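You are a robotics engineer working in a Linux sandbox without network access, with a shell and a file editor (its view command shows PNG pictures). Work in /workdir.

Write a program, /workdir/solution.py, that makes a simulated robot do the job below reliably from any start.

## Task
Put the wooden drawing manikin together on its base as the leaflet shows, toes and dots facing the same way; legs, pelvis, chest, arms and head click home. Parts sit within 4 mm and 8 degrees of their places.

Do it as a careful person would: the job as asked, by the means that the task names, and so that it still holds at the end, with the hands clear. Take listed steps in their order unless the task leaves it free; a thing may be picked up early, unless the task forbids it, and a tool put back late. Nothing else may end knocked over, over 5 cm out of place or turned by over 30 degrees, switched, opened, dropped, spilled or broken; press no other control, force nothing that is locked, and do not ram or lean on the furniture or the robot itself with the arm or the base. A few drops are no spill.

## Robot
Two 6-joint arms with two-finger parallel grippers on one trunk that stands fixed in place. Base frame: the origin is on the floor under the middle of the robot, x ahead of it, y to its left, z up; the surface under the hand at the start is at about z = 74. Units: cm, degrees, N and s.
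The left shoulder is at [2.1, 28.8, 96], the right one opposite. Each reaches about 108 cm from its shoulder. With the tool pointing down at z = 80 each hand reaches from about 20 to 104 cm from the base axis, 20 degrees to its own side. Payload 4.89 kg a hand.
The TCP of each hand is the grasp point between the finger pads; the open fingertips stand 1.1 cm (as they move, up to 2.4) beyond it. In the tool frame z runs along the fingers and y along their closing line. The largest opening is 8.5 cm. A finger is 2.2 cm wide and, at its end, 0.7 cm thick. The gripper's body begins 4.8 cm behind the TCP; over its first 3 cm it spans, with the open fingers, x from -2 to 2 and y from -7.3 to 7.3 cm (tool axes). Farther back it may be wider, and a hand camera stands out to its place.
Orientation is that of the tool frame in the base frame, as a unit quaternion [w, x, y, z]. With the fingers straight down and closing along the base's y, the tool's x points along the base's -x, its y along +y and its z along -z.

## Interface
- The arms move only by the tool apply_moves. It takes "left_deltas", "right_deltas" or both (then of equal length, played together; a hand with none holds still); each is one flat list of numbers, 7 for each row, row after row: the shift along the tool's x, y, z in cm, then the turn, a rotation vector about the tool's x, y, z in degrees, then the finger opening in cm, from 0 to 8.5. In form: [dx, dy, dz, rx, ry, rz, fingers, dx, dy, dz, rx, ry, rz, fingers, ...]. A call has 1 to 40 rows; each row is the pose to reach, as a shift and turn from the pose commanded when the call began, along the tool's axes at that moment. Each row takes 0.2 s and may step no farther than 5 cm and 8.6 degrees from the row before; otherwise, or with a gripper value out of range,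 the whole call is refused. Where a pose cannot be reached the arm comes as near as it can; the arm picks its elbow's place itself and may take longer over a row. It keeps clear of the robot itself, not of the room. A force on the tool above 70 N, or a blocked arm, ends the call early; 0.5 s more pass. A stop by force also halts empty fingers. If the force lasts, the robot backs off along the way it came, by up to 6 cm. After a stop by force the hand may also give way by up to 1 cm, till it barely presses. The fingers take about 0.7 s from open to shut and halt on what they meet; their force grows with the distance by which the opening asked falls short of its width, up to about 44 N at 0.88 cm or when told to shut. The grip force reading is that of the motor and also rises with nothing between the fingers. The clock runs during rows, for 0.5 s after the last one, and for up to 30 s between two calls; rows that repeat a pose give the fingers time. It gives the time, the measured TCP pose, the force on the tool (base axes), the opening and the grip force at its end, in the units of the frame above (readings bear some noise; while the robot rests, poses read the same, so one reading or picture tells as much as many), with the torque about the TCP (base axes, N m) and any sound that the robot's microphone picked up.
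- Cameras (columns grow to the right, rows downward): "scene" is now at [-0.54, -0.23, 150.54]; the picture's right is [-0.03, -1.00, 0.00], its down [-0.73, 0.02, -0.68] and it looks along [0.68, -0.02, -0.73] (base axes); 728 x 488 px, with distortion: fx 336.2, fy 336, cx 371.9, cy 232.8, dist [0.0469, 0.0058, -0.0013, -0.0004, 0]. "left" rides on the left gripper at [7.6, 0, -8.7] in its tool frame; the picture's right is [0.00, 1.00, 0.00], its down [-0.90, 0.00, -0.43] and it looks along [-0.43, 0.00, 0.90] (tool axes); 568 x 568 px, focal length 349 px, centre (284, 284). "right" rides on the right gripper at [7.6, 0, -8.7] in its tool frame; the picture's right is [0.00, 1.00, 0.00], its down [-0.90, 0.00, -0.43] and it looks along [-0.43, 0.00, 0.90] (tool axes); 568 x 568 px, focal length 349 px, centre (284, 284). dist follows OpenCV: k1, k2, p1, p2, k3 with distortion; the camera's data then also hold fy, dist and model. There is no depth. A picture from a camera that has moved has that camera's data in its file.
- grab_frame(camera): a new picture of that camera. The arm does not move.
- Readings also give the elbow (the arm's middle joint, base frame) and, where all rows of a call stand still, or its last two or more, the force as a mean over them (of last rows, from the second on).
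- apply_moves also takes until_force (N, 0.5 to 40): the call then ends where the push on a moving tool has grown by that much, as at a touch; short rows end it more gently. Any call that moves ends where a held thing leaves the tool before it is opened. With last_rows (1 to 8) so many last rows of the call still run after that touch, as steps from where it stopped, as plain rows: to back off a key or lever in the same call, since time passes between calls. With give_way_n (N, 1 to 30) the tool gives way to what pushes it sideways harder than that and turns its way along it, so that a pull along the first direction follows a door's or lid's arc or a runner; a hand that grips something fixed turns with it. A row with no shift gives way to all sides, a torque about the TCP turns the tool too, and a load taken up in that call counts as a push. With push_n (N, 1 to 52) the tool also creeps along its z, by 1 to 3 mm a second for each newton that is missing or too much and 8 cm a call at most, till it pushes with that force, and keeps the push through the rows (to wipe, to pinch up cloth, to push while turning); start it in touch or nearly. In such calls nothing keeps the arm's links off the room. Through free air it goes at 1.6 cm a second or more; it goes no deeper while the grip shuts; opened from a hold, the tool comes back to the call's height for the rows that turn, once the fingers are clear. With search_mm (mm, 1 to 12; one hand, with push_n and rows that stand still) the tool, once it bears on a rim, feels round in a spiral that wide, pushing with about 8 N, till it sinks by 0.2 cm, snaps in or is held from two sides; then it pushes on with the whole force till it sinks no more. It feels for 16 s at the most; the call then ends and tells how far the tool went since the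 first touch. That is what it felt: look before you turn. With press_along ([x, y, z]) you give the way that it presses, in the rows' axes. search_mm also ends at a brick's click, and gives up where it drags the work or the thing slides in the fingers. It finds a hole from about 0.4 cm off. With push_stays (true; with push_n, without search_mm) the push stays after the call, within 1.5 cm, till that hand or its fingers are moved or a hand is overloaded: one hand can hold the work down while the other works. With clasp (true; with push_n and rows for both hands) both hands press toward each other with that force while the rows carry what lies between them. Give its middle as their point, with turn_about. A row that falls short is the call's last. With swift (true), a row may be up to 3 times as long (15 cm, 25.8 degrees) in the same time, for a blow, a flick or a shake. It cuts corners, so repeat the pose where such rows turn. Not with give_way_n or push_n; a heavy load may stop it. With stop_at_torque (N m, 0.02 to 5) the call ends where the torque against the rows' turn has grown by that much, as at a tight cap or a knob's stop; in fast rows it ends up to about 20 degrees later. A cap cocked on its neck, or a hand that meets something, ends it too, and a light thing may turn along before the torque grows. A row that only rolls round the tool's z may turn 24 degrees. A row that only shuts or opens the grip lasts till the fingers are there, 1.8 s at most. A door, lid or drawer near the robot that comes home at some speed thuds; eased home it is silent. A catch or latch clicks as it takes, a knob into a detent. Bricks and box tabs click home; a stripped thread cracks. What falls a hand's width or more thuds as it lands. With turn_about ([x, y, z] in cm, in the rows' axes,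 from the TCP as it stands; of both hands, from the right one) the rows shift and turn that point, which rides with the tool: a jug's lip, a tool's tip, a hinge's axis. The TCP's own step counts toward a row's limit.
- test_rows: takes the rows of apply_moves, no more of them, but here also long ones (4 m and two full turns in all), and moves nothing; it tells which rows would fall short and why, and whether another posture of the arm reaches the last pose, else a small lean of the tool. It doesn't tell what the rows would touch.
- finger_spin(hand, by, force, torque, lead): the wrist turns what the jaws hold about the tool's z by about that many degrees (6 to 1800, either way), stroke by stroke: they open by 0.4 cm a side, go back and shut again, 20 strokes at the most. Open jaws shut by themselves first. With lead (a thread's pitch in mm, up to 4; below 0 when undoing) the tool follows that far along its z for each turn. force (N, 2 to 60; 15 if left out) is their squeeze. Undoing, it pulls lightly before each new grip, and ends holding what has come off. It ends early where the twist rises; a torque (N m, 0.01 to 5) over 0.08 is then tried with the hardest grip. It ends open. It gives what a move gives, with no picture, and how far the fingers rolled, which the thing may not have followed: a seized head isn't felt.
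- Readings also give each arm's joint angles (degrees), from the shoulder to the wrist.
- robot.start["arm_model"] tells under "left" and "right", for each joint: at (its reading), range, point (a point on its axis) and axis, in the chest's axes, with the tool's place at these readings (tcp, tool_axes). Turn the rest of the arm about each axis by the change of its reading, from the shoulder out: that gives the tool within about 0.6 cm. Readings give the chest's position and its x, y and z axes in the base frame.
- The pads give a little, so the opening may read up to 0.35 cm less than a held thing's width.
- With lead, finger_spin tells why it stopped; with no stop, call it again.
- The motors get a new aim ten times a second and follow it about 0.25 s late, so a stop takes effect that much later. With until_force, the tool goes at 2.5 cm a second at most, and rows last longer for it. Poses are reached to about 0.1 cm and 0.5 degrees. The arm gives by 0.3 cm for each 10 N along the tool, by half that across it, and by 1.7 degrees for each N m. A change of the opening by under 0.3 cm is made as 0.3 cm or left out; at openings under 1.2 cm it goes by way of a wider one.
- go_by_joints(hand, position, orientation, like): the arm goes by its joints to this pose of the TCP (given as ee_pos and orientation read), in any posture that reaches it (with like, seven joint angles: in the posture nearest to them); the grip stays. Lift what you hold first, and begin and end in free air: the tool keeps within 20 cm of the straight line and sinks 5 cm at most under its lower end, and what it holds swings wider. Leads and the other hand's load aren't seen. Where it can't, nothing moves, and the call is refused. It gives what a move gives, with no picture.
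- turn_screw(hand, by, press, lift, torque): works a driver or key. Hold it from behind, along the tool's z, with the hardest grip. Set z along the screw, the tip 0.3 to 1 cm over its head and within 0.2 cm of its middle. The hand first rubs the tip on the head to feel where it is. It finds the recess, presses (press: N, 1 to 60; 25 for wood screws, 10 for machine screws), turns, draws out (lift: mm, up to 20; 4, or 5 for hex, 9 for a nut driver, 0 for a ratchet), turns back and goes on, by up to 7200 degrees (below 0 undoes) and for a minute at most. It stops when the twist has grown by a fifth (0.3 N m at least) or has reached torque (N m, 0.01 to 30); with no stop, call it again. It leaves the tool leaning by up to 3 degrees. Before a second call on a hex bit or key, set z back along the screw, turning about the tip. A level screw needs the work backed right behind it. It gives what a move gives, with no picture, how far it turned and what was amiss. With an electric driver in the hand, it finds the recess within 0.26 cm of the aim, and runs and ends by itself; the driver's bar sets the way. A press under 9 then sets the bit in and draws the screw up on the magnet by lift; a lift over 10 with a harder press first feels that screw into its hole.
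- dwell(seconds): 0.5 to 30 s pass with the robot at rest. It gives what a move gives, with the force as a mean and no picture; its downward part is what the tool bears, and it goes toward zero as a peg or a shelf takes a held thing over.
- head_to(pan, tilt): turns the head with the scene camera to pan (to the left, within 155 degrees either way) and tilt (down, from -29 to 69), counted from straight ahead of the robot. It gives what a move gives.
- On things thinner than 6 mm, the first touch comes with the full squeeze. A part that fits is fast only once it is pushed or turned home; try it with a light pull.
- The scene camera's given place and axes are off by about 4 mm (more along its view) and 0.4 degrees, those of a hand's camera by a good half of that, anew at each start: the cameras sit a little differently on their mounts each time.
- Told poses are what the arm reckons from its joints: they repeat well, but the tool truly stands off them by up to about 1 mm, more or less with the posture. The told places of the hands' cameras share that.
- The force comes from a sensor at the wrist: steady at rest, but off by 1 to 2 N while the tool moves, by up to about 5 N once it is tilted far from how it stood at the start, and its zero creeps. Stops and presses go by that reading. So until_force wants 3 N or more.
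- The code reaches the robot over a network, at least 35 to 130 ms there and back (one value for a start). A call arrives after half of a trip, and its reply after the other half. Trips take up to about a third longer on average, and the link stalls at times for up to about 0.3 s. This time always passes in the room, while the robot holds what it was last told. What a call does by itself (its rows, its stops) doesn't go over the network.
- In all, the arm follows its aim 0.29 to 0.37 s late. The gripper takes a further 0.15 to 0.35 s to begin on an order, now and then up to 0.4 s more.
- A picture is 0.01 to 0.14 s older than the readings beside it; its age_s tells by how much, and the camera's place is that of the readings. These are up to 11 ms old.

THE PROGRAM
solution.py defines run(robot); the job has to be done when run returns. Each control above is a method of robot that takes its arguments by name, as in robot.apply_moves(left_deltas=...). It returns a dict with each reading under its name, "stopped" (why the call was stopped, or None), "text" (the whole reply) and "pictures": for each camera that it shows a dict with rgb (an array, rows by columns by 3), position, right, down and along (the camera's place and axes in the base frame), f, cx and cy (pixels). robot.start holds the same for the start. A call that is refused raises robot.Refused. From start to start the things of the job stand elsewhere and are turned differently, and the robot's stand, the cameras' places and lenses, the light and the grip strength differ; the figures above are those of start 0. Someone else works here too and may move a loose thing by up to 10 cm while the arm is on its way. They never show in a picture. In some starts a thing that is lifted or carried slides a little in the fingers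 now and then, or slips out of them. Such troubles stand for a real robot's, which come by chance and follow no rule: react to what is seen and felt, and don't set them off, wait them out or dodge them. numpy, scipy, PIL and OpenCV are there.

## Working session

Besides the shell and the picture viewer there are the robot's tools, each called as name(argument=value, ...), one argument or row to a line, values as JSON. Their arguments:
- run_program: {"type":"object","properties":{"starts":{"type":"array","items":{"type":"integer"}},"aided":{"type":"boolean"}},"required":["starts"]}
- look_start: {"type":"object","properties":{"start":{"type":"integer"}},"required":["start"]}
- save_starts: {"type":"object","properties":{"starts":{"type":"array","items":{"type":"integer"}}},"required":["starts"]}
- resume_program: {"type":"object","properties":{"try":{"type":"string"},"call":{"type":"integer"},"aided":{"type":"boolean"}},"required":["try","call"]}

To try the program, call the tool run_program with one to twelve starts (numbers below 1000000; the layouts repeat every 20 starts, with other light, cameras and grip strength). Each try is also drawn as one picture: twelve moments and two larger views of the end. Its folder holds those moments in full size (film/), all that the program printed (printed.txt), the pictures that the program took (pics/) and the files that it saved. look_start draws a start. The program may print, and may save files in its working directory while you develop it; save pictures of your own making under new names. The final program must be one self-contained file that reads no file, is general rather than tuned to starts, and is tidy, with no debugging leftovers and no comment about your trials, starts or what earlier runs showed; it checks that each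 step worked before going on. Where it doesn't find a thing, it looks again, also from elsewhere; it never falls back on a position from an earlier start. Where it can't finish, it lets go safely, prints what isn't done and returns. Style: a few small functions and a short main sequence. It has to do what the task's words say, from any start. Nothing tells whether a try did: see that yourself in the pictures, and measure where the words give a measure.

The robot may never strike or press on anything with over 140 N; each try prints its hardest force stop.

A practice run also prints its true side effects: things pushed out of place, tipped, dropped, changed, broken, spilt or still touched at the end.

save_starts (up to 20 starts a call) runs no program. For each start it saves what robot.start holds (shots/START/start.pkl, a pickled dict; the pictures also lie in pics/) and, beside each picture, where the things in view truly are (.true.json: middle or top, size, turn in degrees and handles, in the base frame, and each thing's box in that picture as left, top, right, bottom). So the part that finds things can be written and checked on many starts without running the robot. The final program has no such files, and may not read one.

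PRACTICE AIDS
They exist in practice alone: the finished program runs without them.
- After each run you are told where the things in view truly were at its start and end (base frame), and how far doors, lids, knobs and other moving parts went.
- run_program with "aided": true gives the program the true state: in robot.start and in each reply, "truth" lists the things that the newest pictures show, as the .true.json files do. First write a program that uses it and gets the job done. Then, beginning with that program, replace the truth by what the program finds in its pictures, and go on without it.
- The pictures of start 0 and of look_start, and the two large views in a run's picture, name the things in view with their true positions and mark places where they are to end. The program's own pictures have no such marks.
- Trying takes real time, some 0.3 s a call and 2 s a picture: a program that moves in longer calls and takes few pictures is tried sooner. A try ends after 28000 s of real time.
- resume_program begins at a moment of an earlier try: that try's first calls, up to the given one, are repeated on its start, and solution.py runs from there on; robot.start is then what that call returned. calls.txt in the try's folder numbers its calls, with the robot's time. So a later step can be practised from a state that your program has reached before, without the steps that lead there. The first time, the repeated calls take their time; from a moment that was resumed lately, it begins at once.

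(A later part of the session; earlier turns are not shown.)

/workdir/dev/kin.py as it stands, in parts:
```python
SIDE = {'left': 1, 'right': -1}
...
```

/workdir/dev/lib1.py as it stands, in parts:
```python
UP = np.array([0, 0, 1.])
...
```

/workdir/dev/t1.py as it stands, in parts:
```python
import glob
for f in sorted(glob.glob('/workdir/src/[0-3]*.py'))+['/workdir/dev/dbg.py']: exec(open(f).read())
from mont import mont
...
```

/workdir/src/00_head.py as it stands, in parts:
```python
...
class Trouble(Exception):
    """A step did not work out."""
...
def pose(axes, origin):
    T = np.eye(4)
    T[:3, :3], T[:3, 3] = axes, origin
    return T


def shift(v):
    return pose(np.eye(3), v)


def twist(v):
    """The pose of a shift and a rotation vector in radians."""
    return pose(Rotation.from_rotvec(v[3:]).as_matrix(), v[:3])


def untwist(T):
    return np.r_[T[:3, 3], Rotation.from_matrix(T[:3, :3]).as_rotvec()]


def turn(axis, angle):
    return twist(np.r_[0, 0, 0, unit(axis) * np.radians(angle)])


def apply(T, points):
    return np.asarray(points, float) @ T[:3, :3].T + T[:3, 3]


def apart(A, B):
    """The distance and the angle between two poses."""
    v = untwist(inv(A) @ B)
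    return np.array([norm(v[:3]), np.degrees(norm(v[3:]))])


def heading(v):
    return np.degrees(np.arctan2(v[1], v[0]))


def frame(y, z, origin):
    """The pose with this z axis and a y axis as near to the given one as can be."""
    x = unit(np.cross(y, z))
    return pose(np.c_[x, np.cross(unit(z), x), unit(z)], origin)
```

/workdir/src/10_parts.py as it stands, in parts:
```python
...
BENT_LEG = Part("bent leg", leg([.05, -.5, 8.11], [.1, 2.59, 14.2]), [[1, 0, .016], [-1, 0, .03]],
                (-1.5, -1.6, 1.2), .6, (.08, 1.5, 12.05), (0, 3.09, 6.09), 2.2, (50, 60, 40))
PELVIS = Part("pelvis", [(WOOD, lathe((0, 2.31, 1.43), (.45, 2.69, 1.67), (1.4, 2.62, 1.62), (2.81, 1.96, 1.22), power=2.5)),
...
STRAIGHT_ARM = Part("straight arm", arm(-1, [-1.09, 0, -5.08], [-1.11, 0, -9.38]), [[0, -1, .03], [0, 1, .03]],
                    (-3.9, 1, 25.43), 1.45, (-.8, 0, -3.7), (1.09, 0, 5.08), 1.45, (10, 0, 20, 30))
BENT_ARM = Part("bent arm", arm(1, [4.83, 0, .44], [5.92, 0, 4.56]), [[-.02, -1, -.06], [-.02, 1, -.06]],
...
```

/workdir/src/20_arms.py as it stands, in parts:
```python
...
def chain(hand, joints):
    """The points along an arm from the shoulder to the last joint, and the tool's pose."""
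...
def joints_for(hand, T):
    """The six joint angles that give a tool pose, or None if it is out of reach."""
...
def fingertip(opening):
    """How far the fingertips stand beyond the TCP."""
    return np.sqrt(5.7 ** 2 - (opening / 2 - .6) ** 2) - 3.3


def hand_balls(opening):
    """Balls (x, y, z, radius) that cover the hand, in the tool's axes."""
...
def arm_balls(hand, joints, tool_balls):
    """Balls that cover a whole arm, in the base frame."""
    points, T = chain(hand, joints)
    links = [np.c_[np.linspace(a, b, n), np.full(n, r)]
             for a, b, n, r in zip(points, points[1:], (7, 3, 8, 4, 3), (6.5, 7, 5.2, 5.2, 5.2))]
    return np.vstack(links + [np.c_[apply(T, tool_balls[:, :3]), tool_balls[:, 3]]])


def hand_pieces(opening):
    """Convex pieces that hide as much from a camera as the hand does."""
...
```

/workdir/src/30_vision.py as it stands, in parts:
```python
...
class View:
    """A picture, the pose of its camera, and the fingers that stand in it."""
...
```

```bash
cd /workdir/src && cat > 40_rig.py <<'EOF'
# ---------------------------------------------------------------- moving and looking

class Rig:
    """The robot, and what it knows of the things round it."""

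    def __init__(self, robot):
        self.robot, self.reading = robot, robot.start
        self.asked = dict.fromkeys(SIDE, 8.5)
        self.mount_error = dict.fromkeys(SIDE, np.eye(4))
        self.table = 74.0
        self.loose, self.built, self.held = {}, {}, {}
        self.leaflets = np.zeros((0, 3))
        self.work_area = None

    def tool(self, hand):
        w, x, y, z = self.reading[hand + "_orientation"]
        return pose(Rotation.from_quat([x, y, z, w]).as_matrix(), self.reading[hand + "_ee_pos"])

    def joints(self, hand):
        return np.delete(self.reading[hand + "_joint angles"], 2)

    def opening(self, hand):
        return self.reading[hand + "_gripper_width"]

    def force(self, hand):
        return np.array(self.reading[hand + "_contact_force"])

    def play(self, hand, poses, **options):
        """Takes the tool through poses that lie a row apart; False if it was stopped."""
        for first in range(0, len(poses), 22):
            some = poses[first:first + 22]
            steps = [untwist(inv(self.tool(hand)) @ T) for T in some + some[-1:] * 2]
            rows = [np.r_[v[:3], np.degrees(v[3:]), self.asked[hand]] for v in steps]
            self.reading = self.robot.apply_moves(**{hand + "_deltas": np.ravel(rows).tolist()}, **options)
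            if self.reading["stopped"]:
                return False
        return True

    def glide(self, hand, goal, step=1.5, **options):
        """Takes the tool along a straight line; False if it was stopped."""
        start = self.tool(hand)
        count = int(np.max(apart(start, goal) / [step, 4])) + 1
        way = untwist(inv(start) @ goal)
        return self.play(hand, [start @ twist(way * (k + 1) / count) for k in range(count)], **options)

    def nudge(self, hand, by, **options):
        return self.glide(hand, shift(by) @ self.tool(hand), **options)

    def set_fingers(self, hand, opening):
        self.asked[hand] = float(np.clip(opening, 0, 8.5))
        self.play(hand, [self.tool(hand)] * 2)

    def look(self, hand):
        picture = self.robot.grab_frame(camera=hand)["pictures"][hand]
        fingers = [apply(self.tool(h), piece) for h in SIDE for piece in hand_pieces(self.opening(h))]
        ahead = [piece for piece in fingers if np.min((piece - picture["position"]) @ picture["along"]) > 1]
        return View(picture, self.mount_error[hand], ahead)

    def room(self, hand, ignore=None, other_arm=False):
        """A function that tells how much room an arm has at given joint angles, with given balls for its hand."""
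        things = {**self.loose, **self.built}
        tree = cKDTree(np.vstack([self.leaflets, [0, 0, 0]]
                                 + [apply(at, part.skin) for part, at in things.items() if part is not ignore]))
        other = arm_balls(OTHER[hand], self.joints(OTHER[hand]), hand_balls(self.opening(OTHER[hand])))

        def gap(joints, tool_balls):
            if joints is None:
                return -np.inf
            balls = arm_balls(hand, joints, tool_balls)
            near = np.minimum(tree.query(balls[:, :3], distance_upper_bound=10)[0], balls[:, 2] - self.table + .3)
            if other_arm:
                near = np.minimum(near, np.min(norm(balls[:, None, :3] - other[:, :3], axis=2) - other[:, 3], 1) - 2)
            return np.min(near - balls[:, 3])
        return gap

    def outline_balls(self, hand):
        """Balls that cover a hand and what it holds."""
        balls = hand_balls(self.opening(hand))
        if hand in self.held:
            part, in_hand = self.held[hand]
            balls = np.vstack([balls, np.insert(apply(in_hand, part.skin[::9]), 3, .3, 1)])
        return balls

    def route(self, hand, goal):
        """Joint angles along a clear way to the goal, or None."""
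        start, end = self.joints(hand), joints_for(hand, goal)
        gap, balls = self.room(hand, other_arm=True), self.outline_balls(hand)
        margin = min(1.5, gap(start, balls) - .3, gap(end, balls) - .3)
        if gap(end, balls) < 0:
            return None
        for first, second in sorted(product(DETOURS, repeat=2), key=lambda pair: norm(pair, axis=1).sum()):
            stops = [start, joints_for(hand, shift(first) @ self.tool(hand)) if any(first) else start,
                     joints_for(hand, shift(second) @ goal), end]
            if all(q is not None for q in stops):
                way = np.vstack([np.linspace(a, b, int(np.abs(b - a) @ [1, 1, .7, .35, .3, .15] / 1.5) + 2)
                                 for a, b in zip(stops, stops[1:])])
                if all(gap(q, balls) > margin for q in np.vstack([way[::7], way])):
                    return way
        return None

    def travel(self, hand, goal):
        """Takes the tool through free air to the goal."""
        way = self.route(hand, goal)
        if way is None:
            raise Trouble(f"the {hand} hand has no clear way")
        poses = [self.tool(hand)]
        for T in (chain(hand, q)[1] for a, b in zip(way, way[1:]) for q in np.linspace(a, b, 12)):
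            if np.any(apart(poses[-1], T) > [3.5, 6.5]):
                poses.append(T)
        if not self.play(hand, poses[1:] + [goal]) or np.any(apart(self.tool(hand), goal) > [1, 3]):
            raise Trouble(f"the {hand} hand did not arrive: {self.reading['stopped']}")

    def park(self, hand):
        rest = frame(Y, -UP, [50, 48 * SIDE[hand], self.table + 30])
        if np.any(apart(self.tool(hand), rest) > [2, 5]):
            self.travel(hand, rest)

    def aim(self, hand, target, distances, bearings, dips):
        """Points a hand's camera at the target from the first of these places that it can get to."""
        gap, balls = self.room(hand, other_arm=True), self.outline_balls(hand)
        for distance, bearing, dip in product(distances, bearings, dips):
            look = turn(UP, bearing) @ turn(Y, dip)
            goal = shift(target) @ look @ shift(-distance * X) @ turn(Y, -13) @ frame(UP, X, 0) @ inv(CAMERA)
            if gap(joints_for(hand, goal), balls) > 2 and self.route(hand, goal) is not None:
                return self.travel(hand, goal)
        raise Trouble(f"the {hand} camera can't get a view")


DETOURS = [(0, 0, 0), (0, 0, 8), (0, 0, 18), (0, 0, 30), (-14, 0, 8), (0, 16, 8), (0, -16, 8), (-24, 0, 22)]


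EOF
cat > 60_plan.py <<'EOF'
# ---------------------------------------------------------------- choosing grips

def grips(rig, part, at):
    """Tool poses that hold a part which lies at this pose, with the fingertips just clear of the table."""
    point, grain = apply(at, part.grip), at[:3, :3] @ part.grain
    standing = abs(grain[2]) > .7
    line = heading(at[:3, 0]) if standing else heading(grain) + 90
    height = point[2] - rig.table - .2
    for lean, spin in product(sorted(range(-60, 61, 5), key=abs), range(0, 360, 30 if standing and part.is_round else 180)):
        axes = turn(UP, line + spin - 90) @ turn(Y, lean) @ frame(Y, -UP, 0)
        sin, cos = abs(axes[2, 0]), abs(axes[2, 2])
        from_side = min(1.1, height / (2 * sin + 1e-6))
        from_tip = min(1.5, (height - from_side * sin) / cos)
        on_pad = [np.sign(axes[2, 0]) * (from_side - 1.1), 0, fingertip(part.width) - from_tip]
        yield shift(point) @ axes @ inv(shift(on_pad))


def home_of(rig, part):
    return rig.built[BASE] @ part.place


def can_work(hand, gap, tool, opening, *ways):
    """Whether the hand fits at a pose, and can leave it by each of these shifts."""
    stops = [joints_for(hand, shift(way) @ tool) for way in (0 * UP,) + ways]
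    return all(q is not None for q in stops) and all(gap(q, hand_balls(opening)) > .25 for q in stops)


def direct_plan(rig, part, at, rooms):
    """The hand, the grip and the pose at home that take a part from this pose onto the figure, or None."""
    options = []
    for tool, spin in product(grips(rig, part, at), range(0, 360, 45 if part.is_round else 360)):
        home = home_of(rig, part) @ turn(UP, spin)
        last = home @ inv(at) @ tool
        slope = np.degrees(np.arcsin(-last[2, 2]))
        misses = np.abs(np.subtract(part.slopes, slope))
        camera_is_right = last[2, 0] < -.3 or abs(last[2, 0]) < .3 and last[:3, 0] @ home[:3, 0] < 0
        if misses.min() < 5 and camera_is_right:
            options.append((misses.argmin() + misses.min() / 10 + tool[2, 2], tool, last, home))
    for _, tool, last, home in sorted(options, key=lambda option: option[0]):
        for hand in sorted(SIDE, key=lambda h: SIDE[h] * last[1, 2]):
            if (SIDE[hand] * last[1, 2] < .3
                    and can_work(hand, rooms[hand], tool, part.width + 2, 6 * UP)
                    and can_work(hand, rooms[hand], last, part.width + .8, (part.entry + 3) * UP, -6 * last[:3, 2])):
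                return hand, tool, home
    return None


EOF
cd ../dev && cat > t3.py <<'EOF'
import glob
for f in sorted(glob.glob('/workdir/src/[0-6]*.py'))+['/workdir/dev/dbg.py']: exec(open(f).read())
class R: start=pickle.load(open('../shots/6/start.pkl','rb'))
rig=Rig(R)
for bx,by in ((66,0),(76,0),(82,0)):
  for face in range(-180,180,20):
    rig.built={BASE:shift([bx,by,74])@turn(UP,face+90)}; o=[]
    for part in ORDER:
        rooms={h:rig.room(h,part) for h in SIDE}; best=None
        for y,yaw in product((-22,22),(0,90,180,270)):
            at=shift([66,y,74])@turn(UP,yaw)@part.rests[0]
            p=direct_plan(rig,part,at,rooms)
            if p:
                sl=np.degrees(np.arcsin(-(p[2]@inv(at)@p[1])[2,2])); k=np.abs(np.subtract(part.slopes,sl)).argmin()
                if part is BENT_ARM: sl=np.degrees(np.arccos(-p[1][2,2])); k=sl
                if best is None or k<best[0]: best=(k,'%s%2.0f'%(p[0][0],sl))
                if k==0: break
        o.append(best[1] if best else ' - '); rig.built[part]=home_of(rig,part)
    print(bx,by,'%4d'%face,*o)
EOF
time python3 t3.py
```

```text
66 0 -180 l46  -   -  l50  -  l15  -  r44
66 0 -160 l46  -   -  l50 l60 l 5  -  r44
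66 0 -140 l46  -  l34 l50 l45 r10  -  r44
66 0 -120 l46  -  l34 l50 l45 r10  -  r44
66 0 -100 l46  -  l34 l50 l45 r15  -  r44
66 0  -80 r46  -  l34 l50 l45 r15  -  r44
66 0  -60 r46  -  l34 l50 l45 r 5  -  r44
66 0  -40 r46  -  l34 l50 l45  -   -  r44
66 0  -20 r46  -  l34 l50 l45  -   -  r44
66 0    0 r46  -  r34 l50 l45 l55  -  r44
66 0   20 r46  -  r34 r50 r45 l30  -  r44
66 0   40 r46  -  r34 r50 r45 l30  -  r44
66 0   60 r46  -  r34 r50 r45 l10  -  r44
66 0   80 r56  -  r34 r50 r45 l10  -  r44
66 0  100 l56  -  r34 r50 r45 l30  -  r44
66 0  120 l46  -  r34 r50 r45 l30  -  r44
66 0  140 l46  -  r34 r50 r45 r30  -  r44
66 0  160 l46  -   -  l50 r60 r30  -  r44
76 0 -180 l46  -   -  l50  -  l15  -  r44
76 0 -160 l46  -   -  l50  -  r 5  -  r44
76 0 -140 l46  -   -  l50  -  r 5  -  r44
76 0 -120 l46  -  l34 l50 l45 r 5  -  r44
76 0 -100 l46  -  l34 l50 l45 r 5  -  r44
76 0  -80 r46  -  l34 l50 l45  -   -  r44
76 0  -60 r46  -  l34 l50 l45  -   -  r44
76 0  -40 r46  -  l34 l50 l45  -   -  r44
76 0  -20 r46  -  r34 l50 r45  -   -  r44
76 0    0 r46  -  r34 l50 r45  -   -  r44
76 0   20 r46  -  r34 r50 r45 l50  -  r44
76 0   40 r46  -  r34 r50 r45 l30  -  r44
76 0   60  -   -  r34 r50 r45 l 5  -  r44
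76 0   80  -   -  r34 r50 r45 l10  -  r44
76 0  100  -   -  r34 r50 r45 l30  -  r44
76 0  120  -   -  r34 r50 r45 l 5  -  r44
76 0  140 l46  -   -  l50  -  r30  -  r44
76 0  160 l46  -   -  l50  -  r30  -  r44
82 0 -180 l46  -   -  l50  -  l15  -  r44
82 0 -160 l46  -   -  l50  -  r 5  -  r44
82 0 -140 l46  -   -  l50  -  r 5  -  r44
82 0 -120 l46  -   -  l50  -  r 5  -  r44
82 0 -100 l46  -  l34 l50 l45 r 5  -  r44
82 0  -80 r46  -  l34 l50 l45  -   -  r44
82 0  -60 r46  -  l34 l50 l45  -   -  r44
82 0  -40 r46  -  l34 l50 l45  -   -  r44
82 0  -20 r46  -  l34 l50 l45  -   -  r44
82 0    0 r46  -  r34 l50 l45  -   -  r44
82 0   20 r46  -  r34 r50 r45  -   -  r44
82 0   40  -   -  r34 r50 r45  -   -  r44
82 0   60  -   -  r34 r50 r45 l50  -  r44
82 0   80  -   -  r34 r50 r45 l30  -  r44
82 0  100  -   -  r34 r50 r45 l30  -  r44
82 0  120  -   -   -  l50  -  l 5  -  r44
82 0  140  -   -   -  l50  -  l30  -  r44
82 0  160 l46  -   -  l50  -  r30  -  r44<string>:34: RuntimeWarning: invalid value encountered in arcsin

real	0m44.886s
user	0m44.873s
sys	0m0.144s
```

```bash
cd /workdir && python3 - <<'EOF'
import re
p='src/10_parts.py'; s=open(p).read()
s=s.replace("(.08, 1.5, 12.05), (0, 3.09, 6.09), 2.2, (50, 60, 40))","(.08, 1.8, 12.65), (0, 3.09, 6.09), 2.25, (60, 65, 70))")
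s=s.replace("(-.8, 0, -3.7), (1.09, 0, 5.08), 1.45, (10, 0, 20, 30))","(-1.05, 0, -5.08), (.1, 0, 1), 1.45, (0, 10, 20))")
open(p,'w').write(s)
p='src/60_plan.py'; s=open(p).read()
s=s.replace("range(-60, 61, 5)","range(-70, 71, 5)").replace("np.arcsin(-last[2, 2])","np.arctan2(-last[2, 2], norm(last[:2, 2]))")
open(p,'w').write(s)
EOF
cd dev; sed -i 's/((66,0),(76,0),(82,0))/((66,0),(74,0))/; s/range(-180,180,20)/list(range(-150,-20,15))+list(range(30,151,15))/' t3.py; python3 t3.py
```

```text
66 0 -150 l46  -  l44 l50 l50 r10  -  r44
66 0 -135 l46  -  l34 l50 l45 r10  -  r44
66 0 -120 l46  -  l34 r50 l45 r10  -  r44
66 0 -105 l46  -  l34 l50 l45 r15  -  r44
66 0  -90 r46  -  l34 r50 l45 r15  -  r44
66 0  -75 r46  -  l34 l50 l45 r10  -  r44
66 0  -60 r46  -  l34 l50 l45 r 5  -  r44
66 0  -45 r46  -  l34 r50 l45 r20  -  r44
66 0  -30 r46  -  l34 r50 l45  -   -  r44
66 0   30 r46  -  r34 l50 r45 l30  -  r44
66 0   45 r46  -  r34 r50 r45 l30  -  r44
66 0   60 r46  -  r34 l50 r45 l10  -  r44
66 0   75 r56  -  r34 r50 r45 l10  -  r44
66 0   90 r56  -  r34 r50 r45 l20  -  r44
66 0  105 l56  -  r34 l50 r45 l30  -  r44
66 0  120 l46  -  r34 r50 r45 l30  -  r44
66 0  135 l46  -  r34 l50 r45 r30  -  r44
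66 0  150 l46  -  r44 l50 r50 r30  -  r44
74 0 -150 l46  -   -  l50  -  r 0  -  r44
74 0 -135 l46  -  l49 l50  -  r 5  -  r44
74 0 -120 l46  -  l34 r50 l45 r 5  -  r44
74 0 -105 l46  -  l34 l50 l45 r 0  -  r44
74 0  -90 r46  -  l34 r50 l45 r15  -  r44
74 0  -75 r46  -  l34 l50 l45  -   -  r44
74 0  -60 r46  -  l34 l50 l45  -   -  r44
74 0  -45 r46  -  l34 r50 l45  -   -  r44
74 0  -30 r46  -  l34 r50 l45  -   -  r44
74 0   30 r46  -  r34 l50 r45 l35  -  r44
74 0   45 r46  -  r34 r50 r45 l30  -  r44
74 0   60 r56  -  r34 l50 r45 l 5  -  r44
74 0   75  -   -  r34 r50 r45 l 5  -  r44
74 0   90  -   -  r34 r50 r45 l20  -  r44
74 0  105  -   -  r34 l50 r45 l 0  -  r44
74 0  120  -   -  r34 r50 r45 l 0  -  r44
74 0  135 l46  -  r49 l50  -  r30  -  r44
74 0  150 l46  -   -  r50  -  r30  -  r44
```

```bash
cd /workdir/dev; cat > t4.py <<'EOF'
exec(open('t3.py').read().split("for bx")[0])
rig.built={BASE:shift([68,0,74])@turn(UP,50+90)}
for part in ORDER:
    if part in (BENT_LEG,STRAIGHT_ARM,BENT_ARM,PELVIS):
        at=shift([66,22,74])@part.rests[0]; at=shift([66,22,74])@turn(UP,90-heading(at[:3,2]))@part.rests[0]
        tree=cKDTree(np.vstack([apply(a,p.skin) for p,a in rig.built.items()]))
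        for tool in grips(rig,part,at):
            last=home_of(rig,part)@inv(at)@tool; sl=np.degrees(np.arctan2(-last[2,2],norm(last[:2,2])))
            if np.abs(np.subtract(part.slopes,sl)).min()<5 and last[2,0]<.2 and (part is not BENT_ARM or tool[2,2]<-.99):
                B=hand_balls(part.width+.8); d=tree.query(apply(last,B[:,:3]))[0]-B[:,3]; B2=hand_balls(part.width+2); e=apply(tool,B2[:,:3])[:,2]-74+.3-B2[:,3]
                print(part.name,round(sl),last[2,0].round(2),d.min().round(2),B[d.argmin()],e.min().round(2),B2[e.argmin()],joints_for('left',tool) is None,joints_for('left',last) is None)
    rig.built[part]=home_of(rig,part)
EOF
python3 t4.py
```

```text
bent leg 57 -0.29 0.26 [ 0.55  -2.075 -0.076  0.58 ] 0.59 [-0.8    2.485  1.892  0.36 ] False False
pelvis 24 -0.91 0.81 [ 0.8   -3.435  1.535  0.36 ] 0.95 [-0.8    4.035  1.199  0.36 ] False False
pelvis 29 -0.88 0.79 [ 0.8   -3.435  1.535  0.36 ] 0.92 [-0.8    4.035  1.199  0.36 ] False False
pelvis 34 -0.83 0.78 [ 0.8   -3.435  1.535  0.36 ] 0.89 [-0.8    4.035  1.199  0.36 ] False False
pelvis 39 -0.78 0.78 [ 0.8   -3.435  1.535  0.36 ] 0.85 [-0.8    4.035  1.199  0.36 ] False False
pelvis 44 -0.72 0.8 [ 0.8   -3.435  1.535  0.36 ] 0.81 [-0.8    4.035  1.199  0.36 ] False False
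pelvis 49 -0.66 0.81 [0.8   3.435 1.535 0.36 ] 0.88 [-0.8    4.035  1.199  0.36 ] False False
bent arm -3 -0.09 1.35 [ 0.8   -1.61   1.463  0.36 ] 0.57 [-0.8    2.21   1.961  0.36 ] False False
bent arm -3 0.09 1.35 [-0.8    1.61   1.463  0.36 ] 0.57 [-0.8    2.21   1.961  0.36 ] False False
bent arm -4 -0.08 1.32 [ 0.8   -1.61   1.463  0.36 ] 0.6 [0.8   2.21  1.961 0.36 ] False False
bent arm -3 0.09 1.36 [-0.8    1.61   2.063  0.36 ] 0.6 [0.8   2.21  1.961 0.36 ] False False
bent arm -3 -0.09 1.36 [ 0.8   -1.61   2.063  0.36 ] 0.6 [-0.8    2.21   1.961  0.36 ] False False
bent arm -4 0.08 1.32 [-0.8    1.61   1.463  0.36 ] 0.6 [-0.8    2.21   1.961  0.36 ] False False
straight arm 2 -0.99 0.95 [-0.55  -1.675  0.776  0.58 ] 0.55 [-0.8    2.085  1.988  0.36 ] False True
straight arm -3 -0.99 1.05 [-0.55  -1.675  0.776  0.58 ] 0.58 [0.8   2.085 1.988 0.36 ] False True
straight arm 7 -0.99 0.91 [-0.55  -1.675  0.776  0.58 ] 0.58 [-0.8    2.085  1.988  0.36 ] False True
straight arm 12 -0.97 0.88 [-0.55  -1.675  0.776  0.58 ] 0.6 [-0.8    2.085  1.988  0.36 ] False True
straight arm 17 -0.95 0.85 [-0.55  -1.675  0.776  0.58 ] 0.61 [-0.8    2.085  1.988  0.36 ] False False
straight arm 22 -0.92 0.91 [-0.55  -1.675  0.776  0.58 ] 0.63 [-0.8    2.085  1.988  0.36 ] False False
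```

```bash
cd /workdir; ls; cat src/00_head.py src/10_parts.py src/20_arms.py
```

```text
dev
pics
runs
shots
solution.py
src
start0
"""Puts the wooden drawing manikin together on its base.

Every part has a small model, whose outline is fitted to the pictures of the hand cameras.
One hand stands a part up over its place, both cameras line it up, and it is pressed home.
Lengths are in cm, angles in degrees, and poses are 4 x 4 matrices in the robot's base frame.
"""
from itertools import product

import cv2
import numpy as np
from numpy.linalg import inv, norm
from scipy.spatial import cKDTree
from scipy.spatial.transform import Rotation

X, Y, UP = np.eye(3)
SIDE = {"left": 1, "right": -1}
OTHER = {"left": "right", "right": "left"}


class Trouble(Exception):
    """A step did not work out."""


# ---------------------------------------------------------------- poses

def unit(v):
    return np.asarray(v, float) / norm(v)


def pose(axes, origin):
    T = np.eye(4)
    T[:3, :3], T[:3, 3] = axes, origin
    return T


def shift(v):
    return pose(np.eye(3), v)


def twist(v):
    """The pose of a shift and a rotation vector in radians."""
    return pose(Rotation.from_rotvec(v[3:]).as_matrix(), v[:3])


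def untwist(T):
    return np.r_[T[:3, 3], Rotation.from_matrix(T[:3, :3]).as_rotvec()]


def turn(axis, angle):
    return twist(np.r_[0, 0, 0, unit(axis) * np.radians(angle)])


def apply(T, points):
    return np.asarray(points, float) @ T[:3, :3].T + T[:3, 3]


def apart(A, B):
    """The distance and the angle between two poses."""
    v = untwist(inv(A) @ B)
    return np.array([norm(v[:3]), np.degrees(norm(v[3:]))])


def heading(v):
    return np.degrees(np.arctan2(v[1], v[0]))


def frame(y, z, origin):
    """The pose with this z axis and a y axis as near to the given one as can be."""
    x = unit(np.cross(y, z))
    return pose(np.c_[x, np.cross(unit(z), x), unit(z)], origin)


# ---------------------------------------------------------------- the parts
# A part's axes are those of the finished figure: x to its left, y to its back, z up.

WOOD, STAINED, STEEL, HOLE, FINGER, NOTHING = range(6)
FACETS = 36


def lathe(*rings, power=2, facets=FACETS):
    """The corners of rings (z, radius) or (z, x radius, y radius) round the z axis."""
    a = np.arange(facets) * 2 * np.pi / facets
    c, s = (np.sign(v) * np.abs(v) ** (2 / power) for v in (np.cos(a), np.sin(a)))
    return np.vstack([np.c_[ring[1] * c, ring[-1] * s, np.full(facets, ring[0])] for ring in rings])


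def block(*levels):
    """The corners of rectangles (z, half width, y from, y to, bevel)."""
    return np.array([[s * x, y, z] for z, w, a, b, c in levels for s in (1, -1)
                     for x, y in ((w - c, a), (w, a + c), (w, b - c), (w - c, b))])


def ball(centre, r):
    return lathe(*[(r * np.sin(a), r * np.cos(a)) for a in np.linspace(-1.45, 1.45, 13)]) + centre


def limb(a, b, ra, rb, gap):
    length = norm(b - a)
    rings = (gap, .89 * ra), (gap + .32, ra), (length - gap - .32, rb), (length - gap, .89 * rb)
    return apply(frame(Y, b - a, a), lathe(*rings))


def leg(knee, hip):
    ankle, knee, hip = np.array([[0, 0, 1.92], knee, hip])
    foot = block((0, .78, -3.01, .85, .31), (.1, .86, -3.09, .93, .31), (.71, .86, -3.09, .93, .31),
                 (1.52, .6, -.9, .73, .3))
    cap = lathe((-.6, .73), (-.3, .91), (.28, .9), (.6, .72)) + hip
    pin = lathe((.6, .24), (1.33, .24), (1.5, .15)) + hip
    wood = (foot, ball(ankle, .63), limb(ankle, knee, .66, .96, .6), ball(knee, .81),
            limb(knee, hip, .89, 1.17, .69), cap)
    return [(WOOD, piece) for piece in wood] + [(STEEL, pin)]


def arm(side, elbow, wrist):
    shoulder, elbow, wrist = np.array([[0, 0, 0], elbow, wrist])
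    tenon = block((.6, .37, -.56, .56, .09), (2.17, .37, -.56, .56, .09), (2.26, .28, -.47, .47, 0))
    palm = lathe((.28, .6, .32), (.58, .75, .4), (2.07, .54, .29), (2.41, .37, .2))
    wood = (tenon[:, [2, 0, 1]] * [-side, 1, 1], ball(shoulder, .91), limb(shoulder, elbow, .84, .69, .56),
            ball(elbow, .67), limb(elbow, wrist, .73, .53, .55), ball(wrist, .49),
            apply(frame(Y, [.05, 0, side], wrist), palm))
    return [(WOOD, piece) for piece in wood]


class Part:
    """A rigid part, made of convex pieces (stuff, corners).

    place: its origin in the base's axes when it is home; entry: how far above that its joint first meets.
    grip, grain, width: the point where it is held, its long direction and its thickness there.
    slopes: the slopes of the hand with which it can be put on, best first; rests: what may point up when it lies.
    """

    def __init__(self, name, pieces, rests, place=(0, 0, 0), entry=0, grip=(0, 0, 0), grain=UP, width=0,
                 slopes=(), is_round=False):
        self.name, self.pieces, self.place, self.entry = name, pieces, shift(place), entry
        self.grip, self.grain, self.width = np.array(grip, float), unit(grain), width
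        self.slopes, self.is_round = slopes, is_round
        skin = np.vstack([p + t * (np.roll(p, FACETS if len(p) > FACETS else 3, 0) - p)
                          for _, p in pieces for t in np.arange(0, 1, .125)])
        self.skin = skin[np.unique(np.round(skin / .35), axis=0, return_index=True)[1]]
        self.middle = (skin.min(0) + skin.max(0)) / 2
        self.radius = norm(skin - self.middle, axis=1).max()
        self.rests = []
        for up in rests:
            T = inv(frame([1, 1, 1], up, self.middle))
            self.rests.append(shift(-UP * apply(T, skin)[:, 2].min()) @ T)


BASE = Part("base", [(STAINED, lathe((0, 6.37), (1.42, 6.37), (1.8, 6.01), facets=96)),
                     (HOLE, block((1.8, .88, -2.11, 1.93, 0)) + 1.5 * X),
                     (HOLE, block((1.8, .88, -4.71, -.67, 0)) - 1.5 * X)], [UP])
STRAIGHT_LEG = Part("straight leg", leg([-.05, 0, 7.91], [-.1, 0, 14.2]), [[-1, 0, .016], [1, 0, .03], [0, -1, .02]],
                    (1.5, 1, 1.2), .6, (-.08, 0, 11.8), UP, 2.2, (45, 55, 35))
BENT_LEG = Part("bent leg", leg([.05, -.5, 8.11], [.1, 2.59, 14.2]), [[1, 0, .016], [-1, 0, .03]],
                (-1.5, -1.6, 1.2), .6, (.08, 1.8, 12.65), (0, 3.09, 6.09), 2.25, (60, 65, 70))
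PELVIS = Part("pelvis", [(WOOD, lathe((0, 2.31, 1.43), (.45, 2.69, 1.67), (1.4, 2.62, 1.62), (2.81, 1.96, 1.22), power=2.5)),
                         (STEEL, lathe((2.81, .52), (4.67, .52))),
                         (STEEL, block((4.67, .32, -.32, .32, .06), (5.66, .32, -.32, .32, .06), (5.72, .26, -.26, .26, 0))),
                         (HOLE, lathe((0, .29)) + 1.4 * X), (HOLE, lathe((0, .29)) - 1.4 * X)],
              [[0, 1, -.29], [0, -1, -.29], [0, 1, -.05], [0, -1, -.05], UP],
              (0, 1, 16), .9, (0, 0, .85), UP, 5.35, (35, 25, 45))
WAIST = Part("waist ball", [(WOOD, lathe((0, 1.17), (.44, 1.42), (.95, 1.51), (1.46, 1.42), (1.9, 1.17))),
                            (HOLE, lathe((1.9, .56))), (HOLE, lathe((0, .56)))], [UP, Y],
             (0, 1, 18.8), 2.9, (0, 0, .95), UP, 3.0, (50, 60, 40), True)
CHEST = Part("chest", [(WOOD, lathe((0, 1.81, 1.13), (2.81, 2.73, 1.69), (4.88, 2.84, 1.78), (5.61, 2.29, 1.44), power=2.5)),
                       (WOOD, lathe((5.61, .73), (6.4, .66))), (STEEL, lathe((6.4, .28), (7.17, .28), (7.31, .18))),
                       (HOLE, block((0, .36, -.36, .36, 0)))],
             [[0, 1, .086], [0, -1, .086], UP, [1, 0, .05]], (0, 1, 20.7), 1.0, (0, 0, 3.8), UP, 5.6, (45, 35, 55, 25))
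STRAIGHT_ARM = Part("straight arm", arm(-1, [-1.09, 0, -5.08], [-1.11, 0, -9.38]), [[0, -1, .03], [0, 1, .03]],
                    (-3.9, 1, 25.43), 1.45, (-1.05, 0, -5.08), (.1, 0, 1), 1.45, (0, 10, 20))
BENT_ARM = Part("bent arm", arm(1, [4.83, 0, .44], [5.92, 0, 4.56]), [[-.02, -1, -.06], [-.02, 1, -.06]],
                (3.9, 1, 25.43), 1.45, (1.2, 0, .11), (4.83, 0, .44), 1.7, (0,))
HEAD = Part("head", [(WOOD, lathe((0, .96), (1.23, 1.4), (2.59, 1.49), (3.45, 1.15), (3.71, .92), (3.97, .32))),
                     (HOLE, lathe((0, .3)))], [[0, 1, .07], UP], (0, 1, 27.1), .9, (0, 0, 2.1), UP, 2.95,
            (45, 35, 55, 25), True)
ORDER = [STRAIGHT_LEG, BENT_LEG, PELVIS, WAIST, CHEST, BENT_ARM, STRAIGHT_ARM, HEAD]


# ---------------------------------------------------------------- the robot's build

JOINT_RANGE = np.array([[-165, 165], [-90, 107], [12, 158], [-60, 267], [14, 163], [-170, 170]])
CAMERA = frame([-.903, 0, -.429], [-.429, 0, .903], [7.6, 0, -8.7])


def chain(hand, joints):
    """The points along an arm from the shoulder to the last joint, and the tool's pose."""
    s, q = SIDE[hand], np.radians(joints)
    out = np.array([np.cos(q[0]), -s * np.sin(q[0]), 0])
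    inward = s * np.array([out[1], -out[0], 0])
    pitch = q[1] + q[2] - q[3]
    upper, lower, normal, link = (np.sin(a) * out + np.cos(a) * UP for a in (q[1], q[1] + q[2], pitch, pitch + np.pi / 2))
    root = np.array([6, 42 * s, 96])
    elbow = root + 42.5 * upper
    wrist = elbow + 39.2 * lower
    hub = wrist + 13.4 * inward + 10 * link
    z = np.cos(q[4]) * inward - np.sin(q[4]) * normal
    x = s * np.sin(q[5]) * np.cross(z, link) - np.cos(q[5]) * link
    points = np.array([root + 13.8 * inward, elbow + 13.8 * inward, elbow, wrist, wrist + 13.4 * inward, hub])
    return points, pose(np.c_[x, np.cross(z, x), z], hub + 24.2 * z)


def joints_for(hand, T):
    """The six joint angles that give a tool pose, or None if it is out of reach."""
    s, x, z = SIDE[hand], T[:3, 0], T[:3, 2]
    hub = T[:3, 3] - 24.2 * z - [6, 42 * s, 96]
    bearing = np.arctan2(hub[1], hub[0]) + s * np.arcsin(13.4 / max(norm(hub[:2]), 13.4))
    out = np.array([np.cos(bearing), np.sin(bearing), 0])
    pitch = np.arctan2(-z @ out, -z[2])
    link = np.cos(pitch) * out - np.sin(pitch) * UP
    u, v = (hub - 10 * link) @ out, (hub - 10 * link)[2]
    bend = np.arccos(np.clip((u * u + v * v - 42.5 ** 2 - 39.2 ** 2) / (2 * 42.5 * 39.2), -1, 1))
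    lean = np.arctan2(u, v) - np.arctan2(39.2 * np.sin(bend), 42.5 + 39.2 * np.cos(bend))
    swing = np.arccos(np.clip(s * (z[0] * out[1] - z[1] * out[0]), -1, 1))
    roll = np.arctan2(s * x @ np.cross(z, link), -x @ link)
    q = np.degrees([-s * bearing, lean, bend, lean + bend - pitch, swing, roll])
    return q if np.all((q > JOINT_RANGE[:, 0]) & (q < JOINT_RANGE[:, 1])) else None


def fingertip(opening):
    """How far the fingertips stand beyond the TCP."""
    return np.sqrt(5.7 ** 2 - (opening / 2 - .6) ** 2) - 3.3


def hand_balls(opening):
    """Balls (x, y, z, radius) that cover the hand, in the tool's axes."""
    tip, w = fingertip(opening), opening / 2
    finger = [(x, w + .36, tip - d, .36) for x in (-.8, 0, .8) for d in (.3, .9)]
    finger += [(x, w + .55, tip - d, .58) for x in (-.55, .55) for d in (1.6, 2.4, 3.2)]
    finger += [(0, w + 1.3, tip - 4.6, 1.5), (0, w + 2.2, tip - 6, 2), (0, w / 2 + 3.2, -6.5, 2.1), (0, 4.4, -8.5, 2.1)]
    body = [(0, 0, z, 4.2) for z in (-9.5, -13, -17, -21)] + [(0, 0, -26, 5), (5, 0, -11.5, 2.5), (8.1, 0, -9.8, 3)]
    return np.array(finger + [(x, -y, z, r) for x, y, z, r in finger] + body)


def arm_balls(hand, joints, tool_balls):
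    """Balls that cover a whole arm, in the base frame."""
    points, T = chain(hand, joints)
    links = [np.c_[np.linspace(a, b, n), np.full(n, r)]
             for a, b, n, r in zip(points, points[1:], (7, 3, 8, 4, 3), (6.5, 7, 5.2, 5.2, 5.2))]
    return np.vstack(links + [np.c_[apply(T, tool_balls[:, :3]), tool_balls[:, 3]]])


def hand_pieces(opening):
    """Convex pieces that hide as much from a camera as the hand does."""
    tip, w = fingertip(opening), opening / 2
    pad = block((tip + .08, 1.2, w - .12, w + .85, 0), (tip - 3.9, 1.3, w - .12, w + 1.6, 0))
    knuckle = block((tip - 3.7, 1.7, w - .12, w + 2.2, 0), (tip - 5.6, 2.1, w - .12, w + 3.6, 0), (-7.5, 2.1, .3, 6.5, 0))
    return [pad, knuckle, pad * [1, -1, 1], knuckle * [1, -1, 1]]
```

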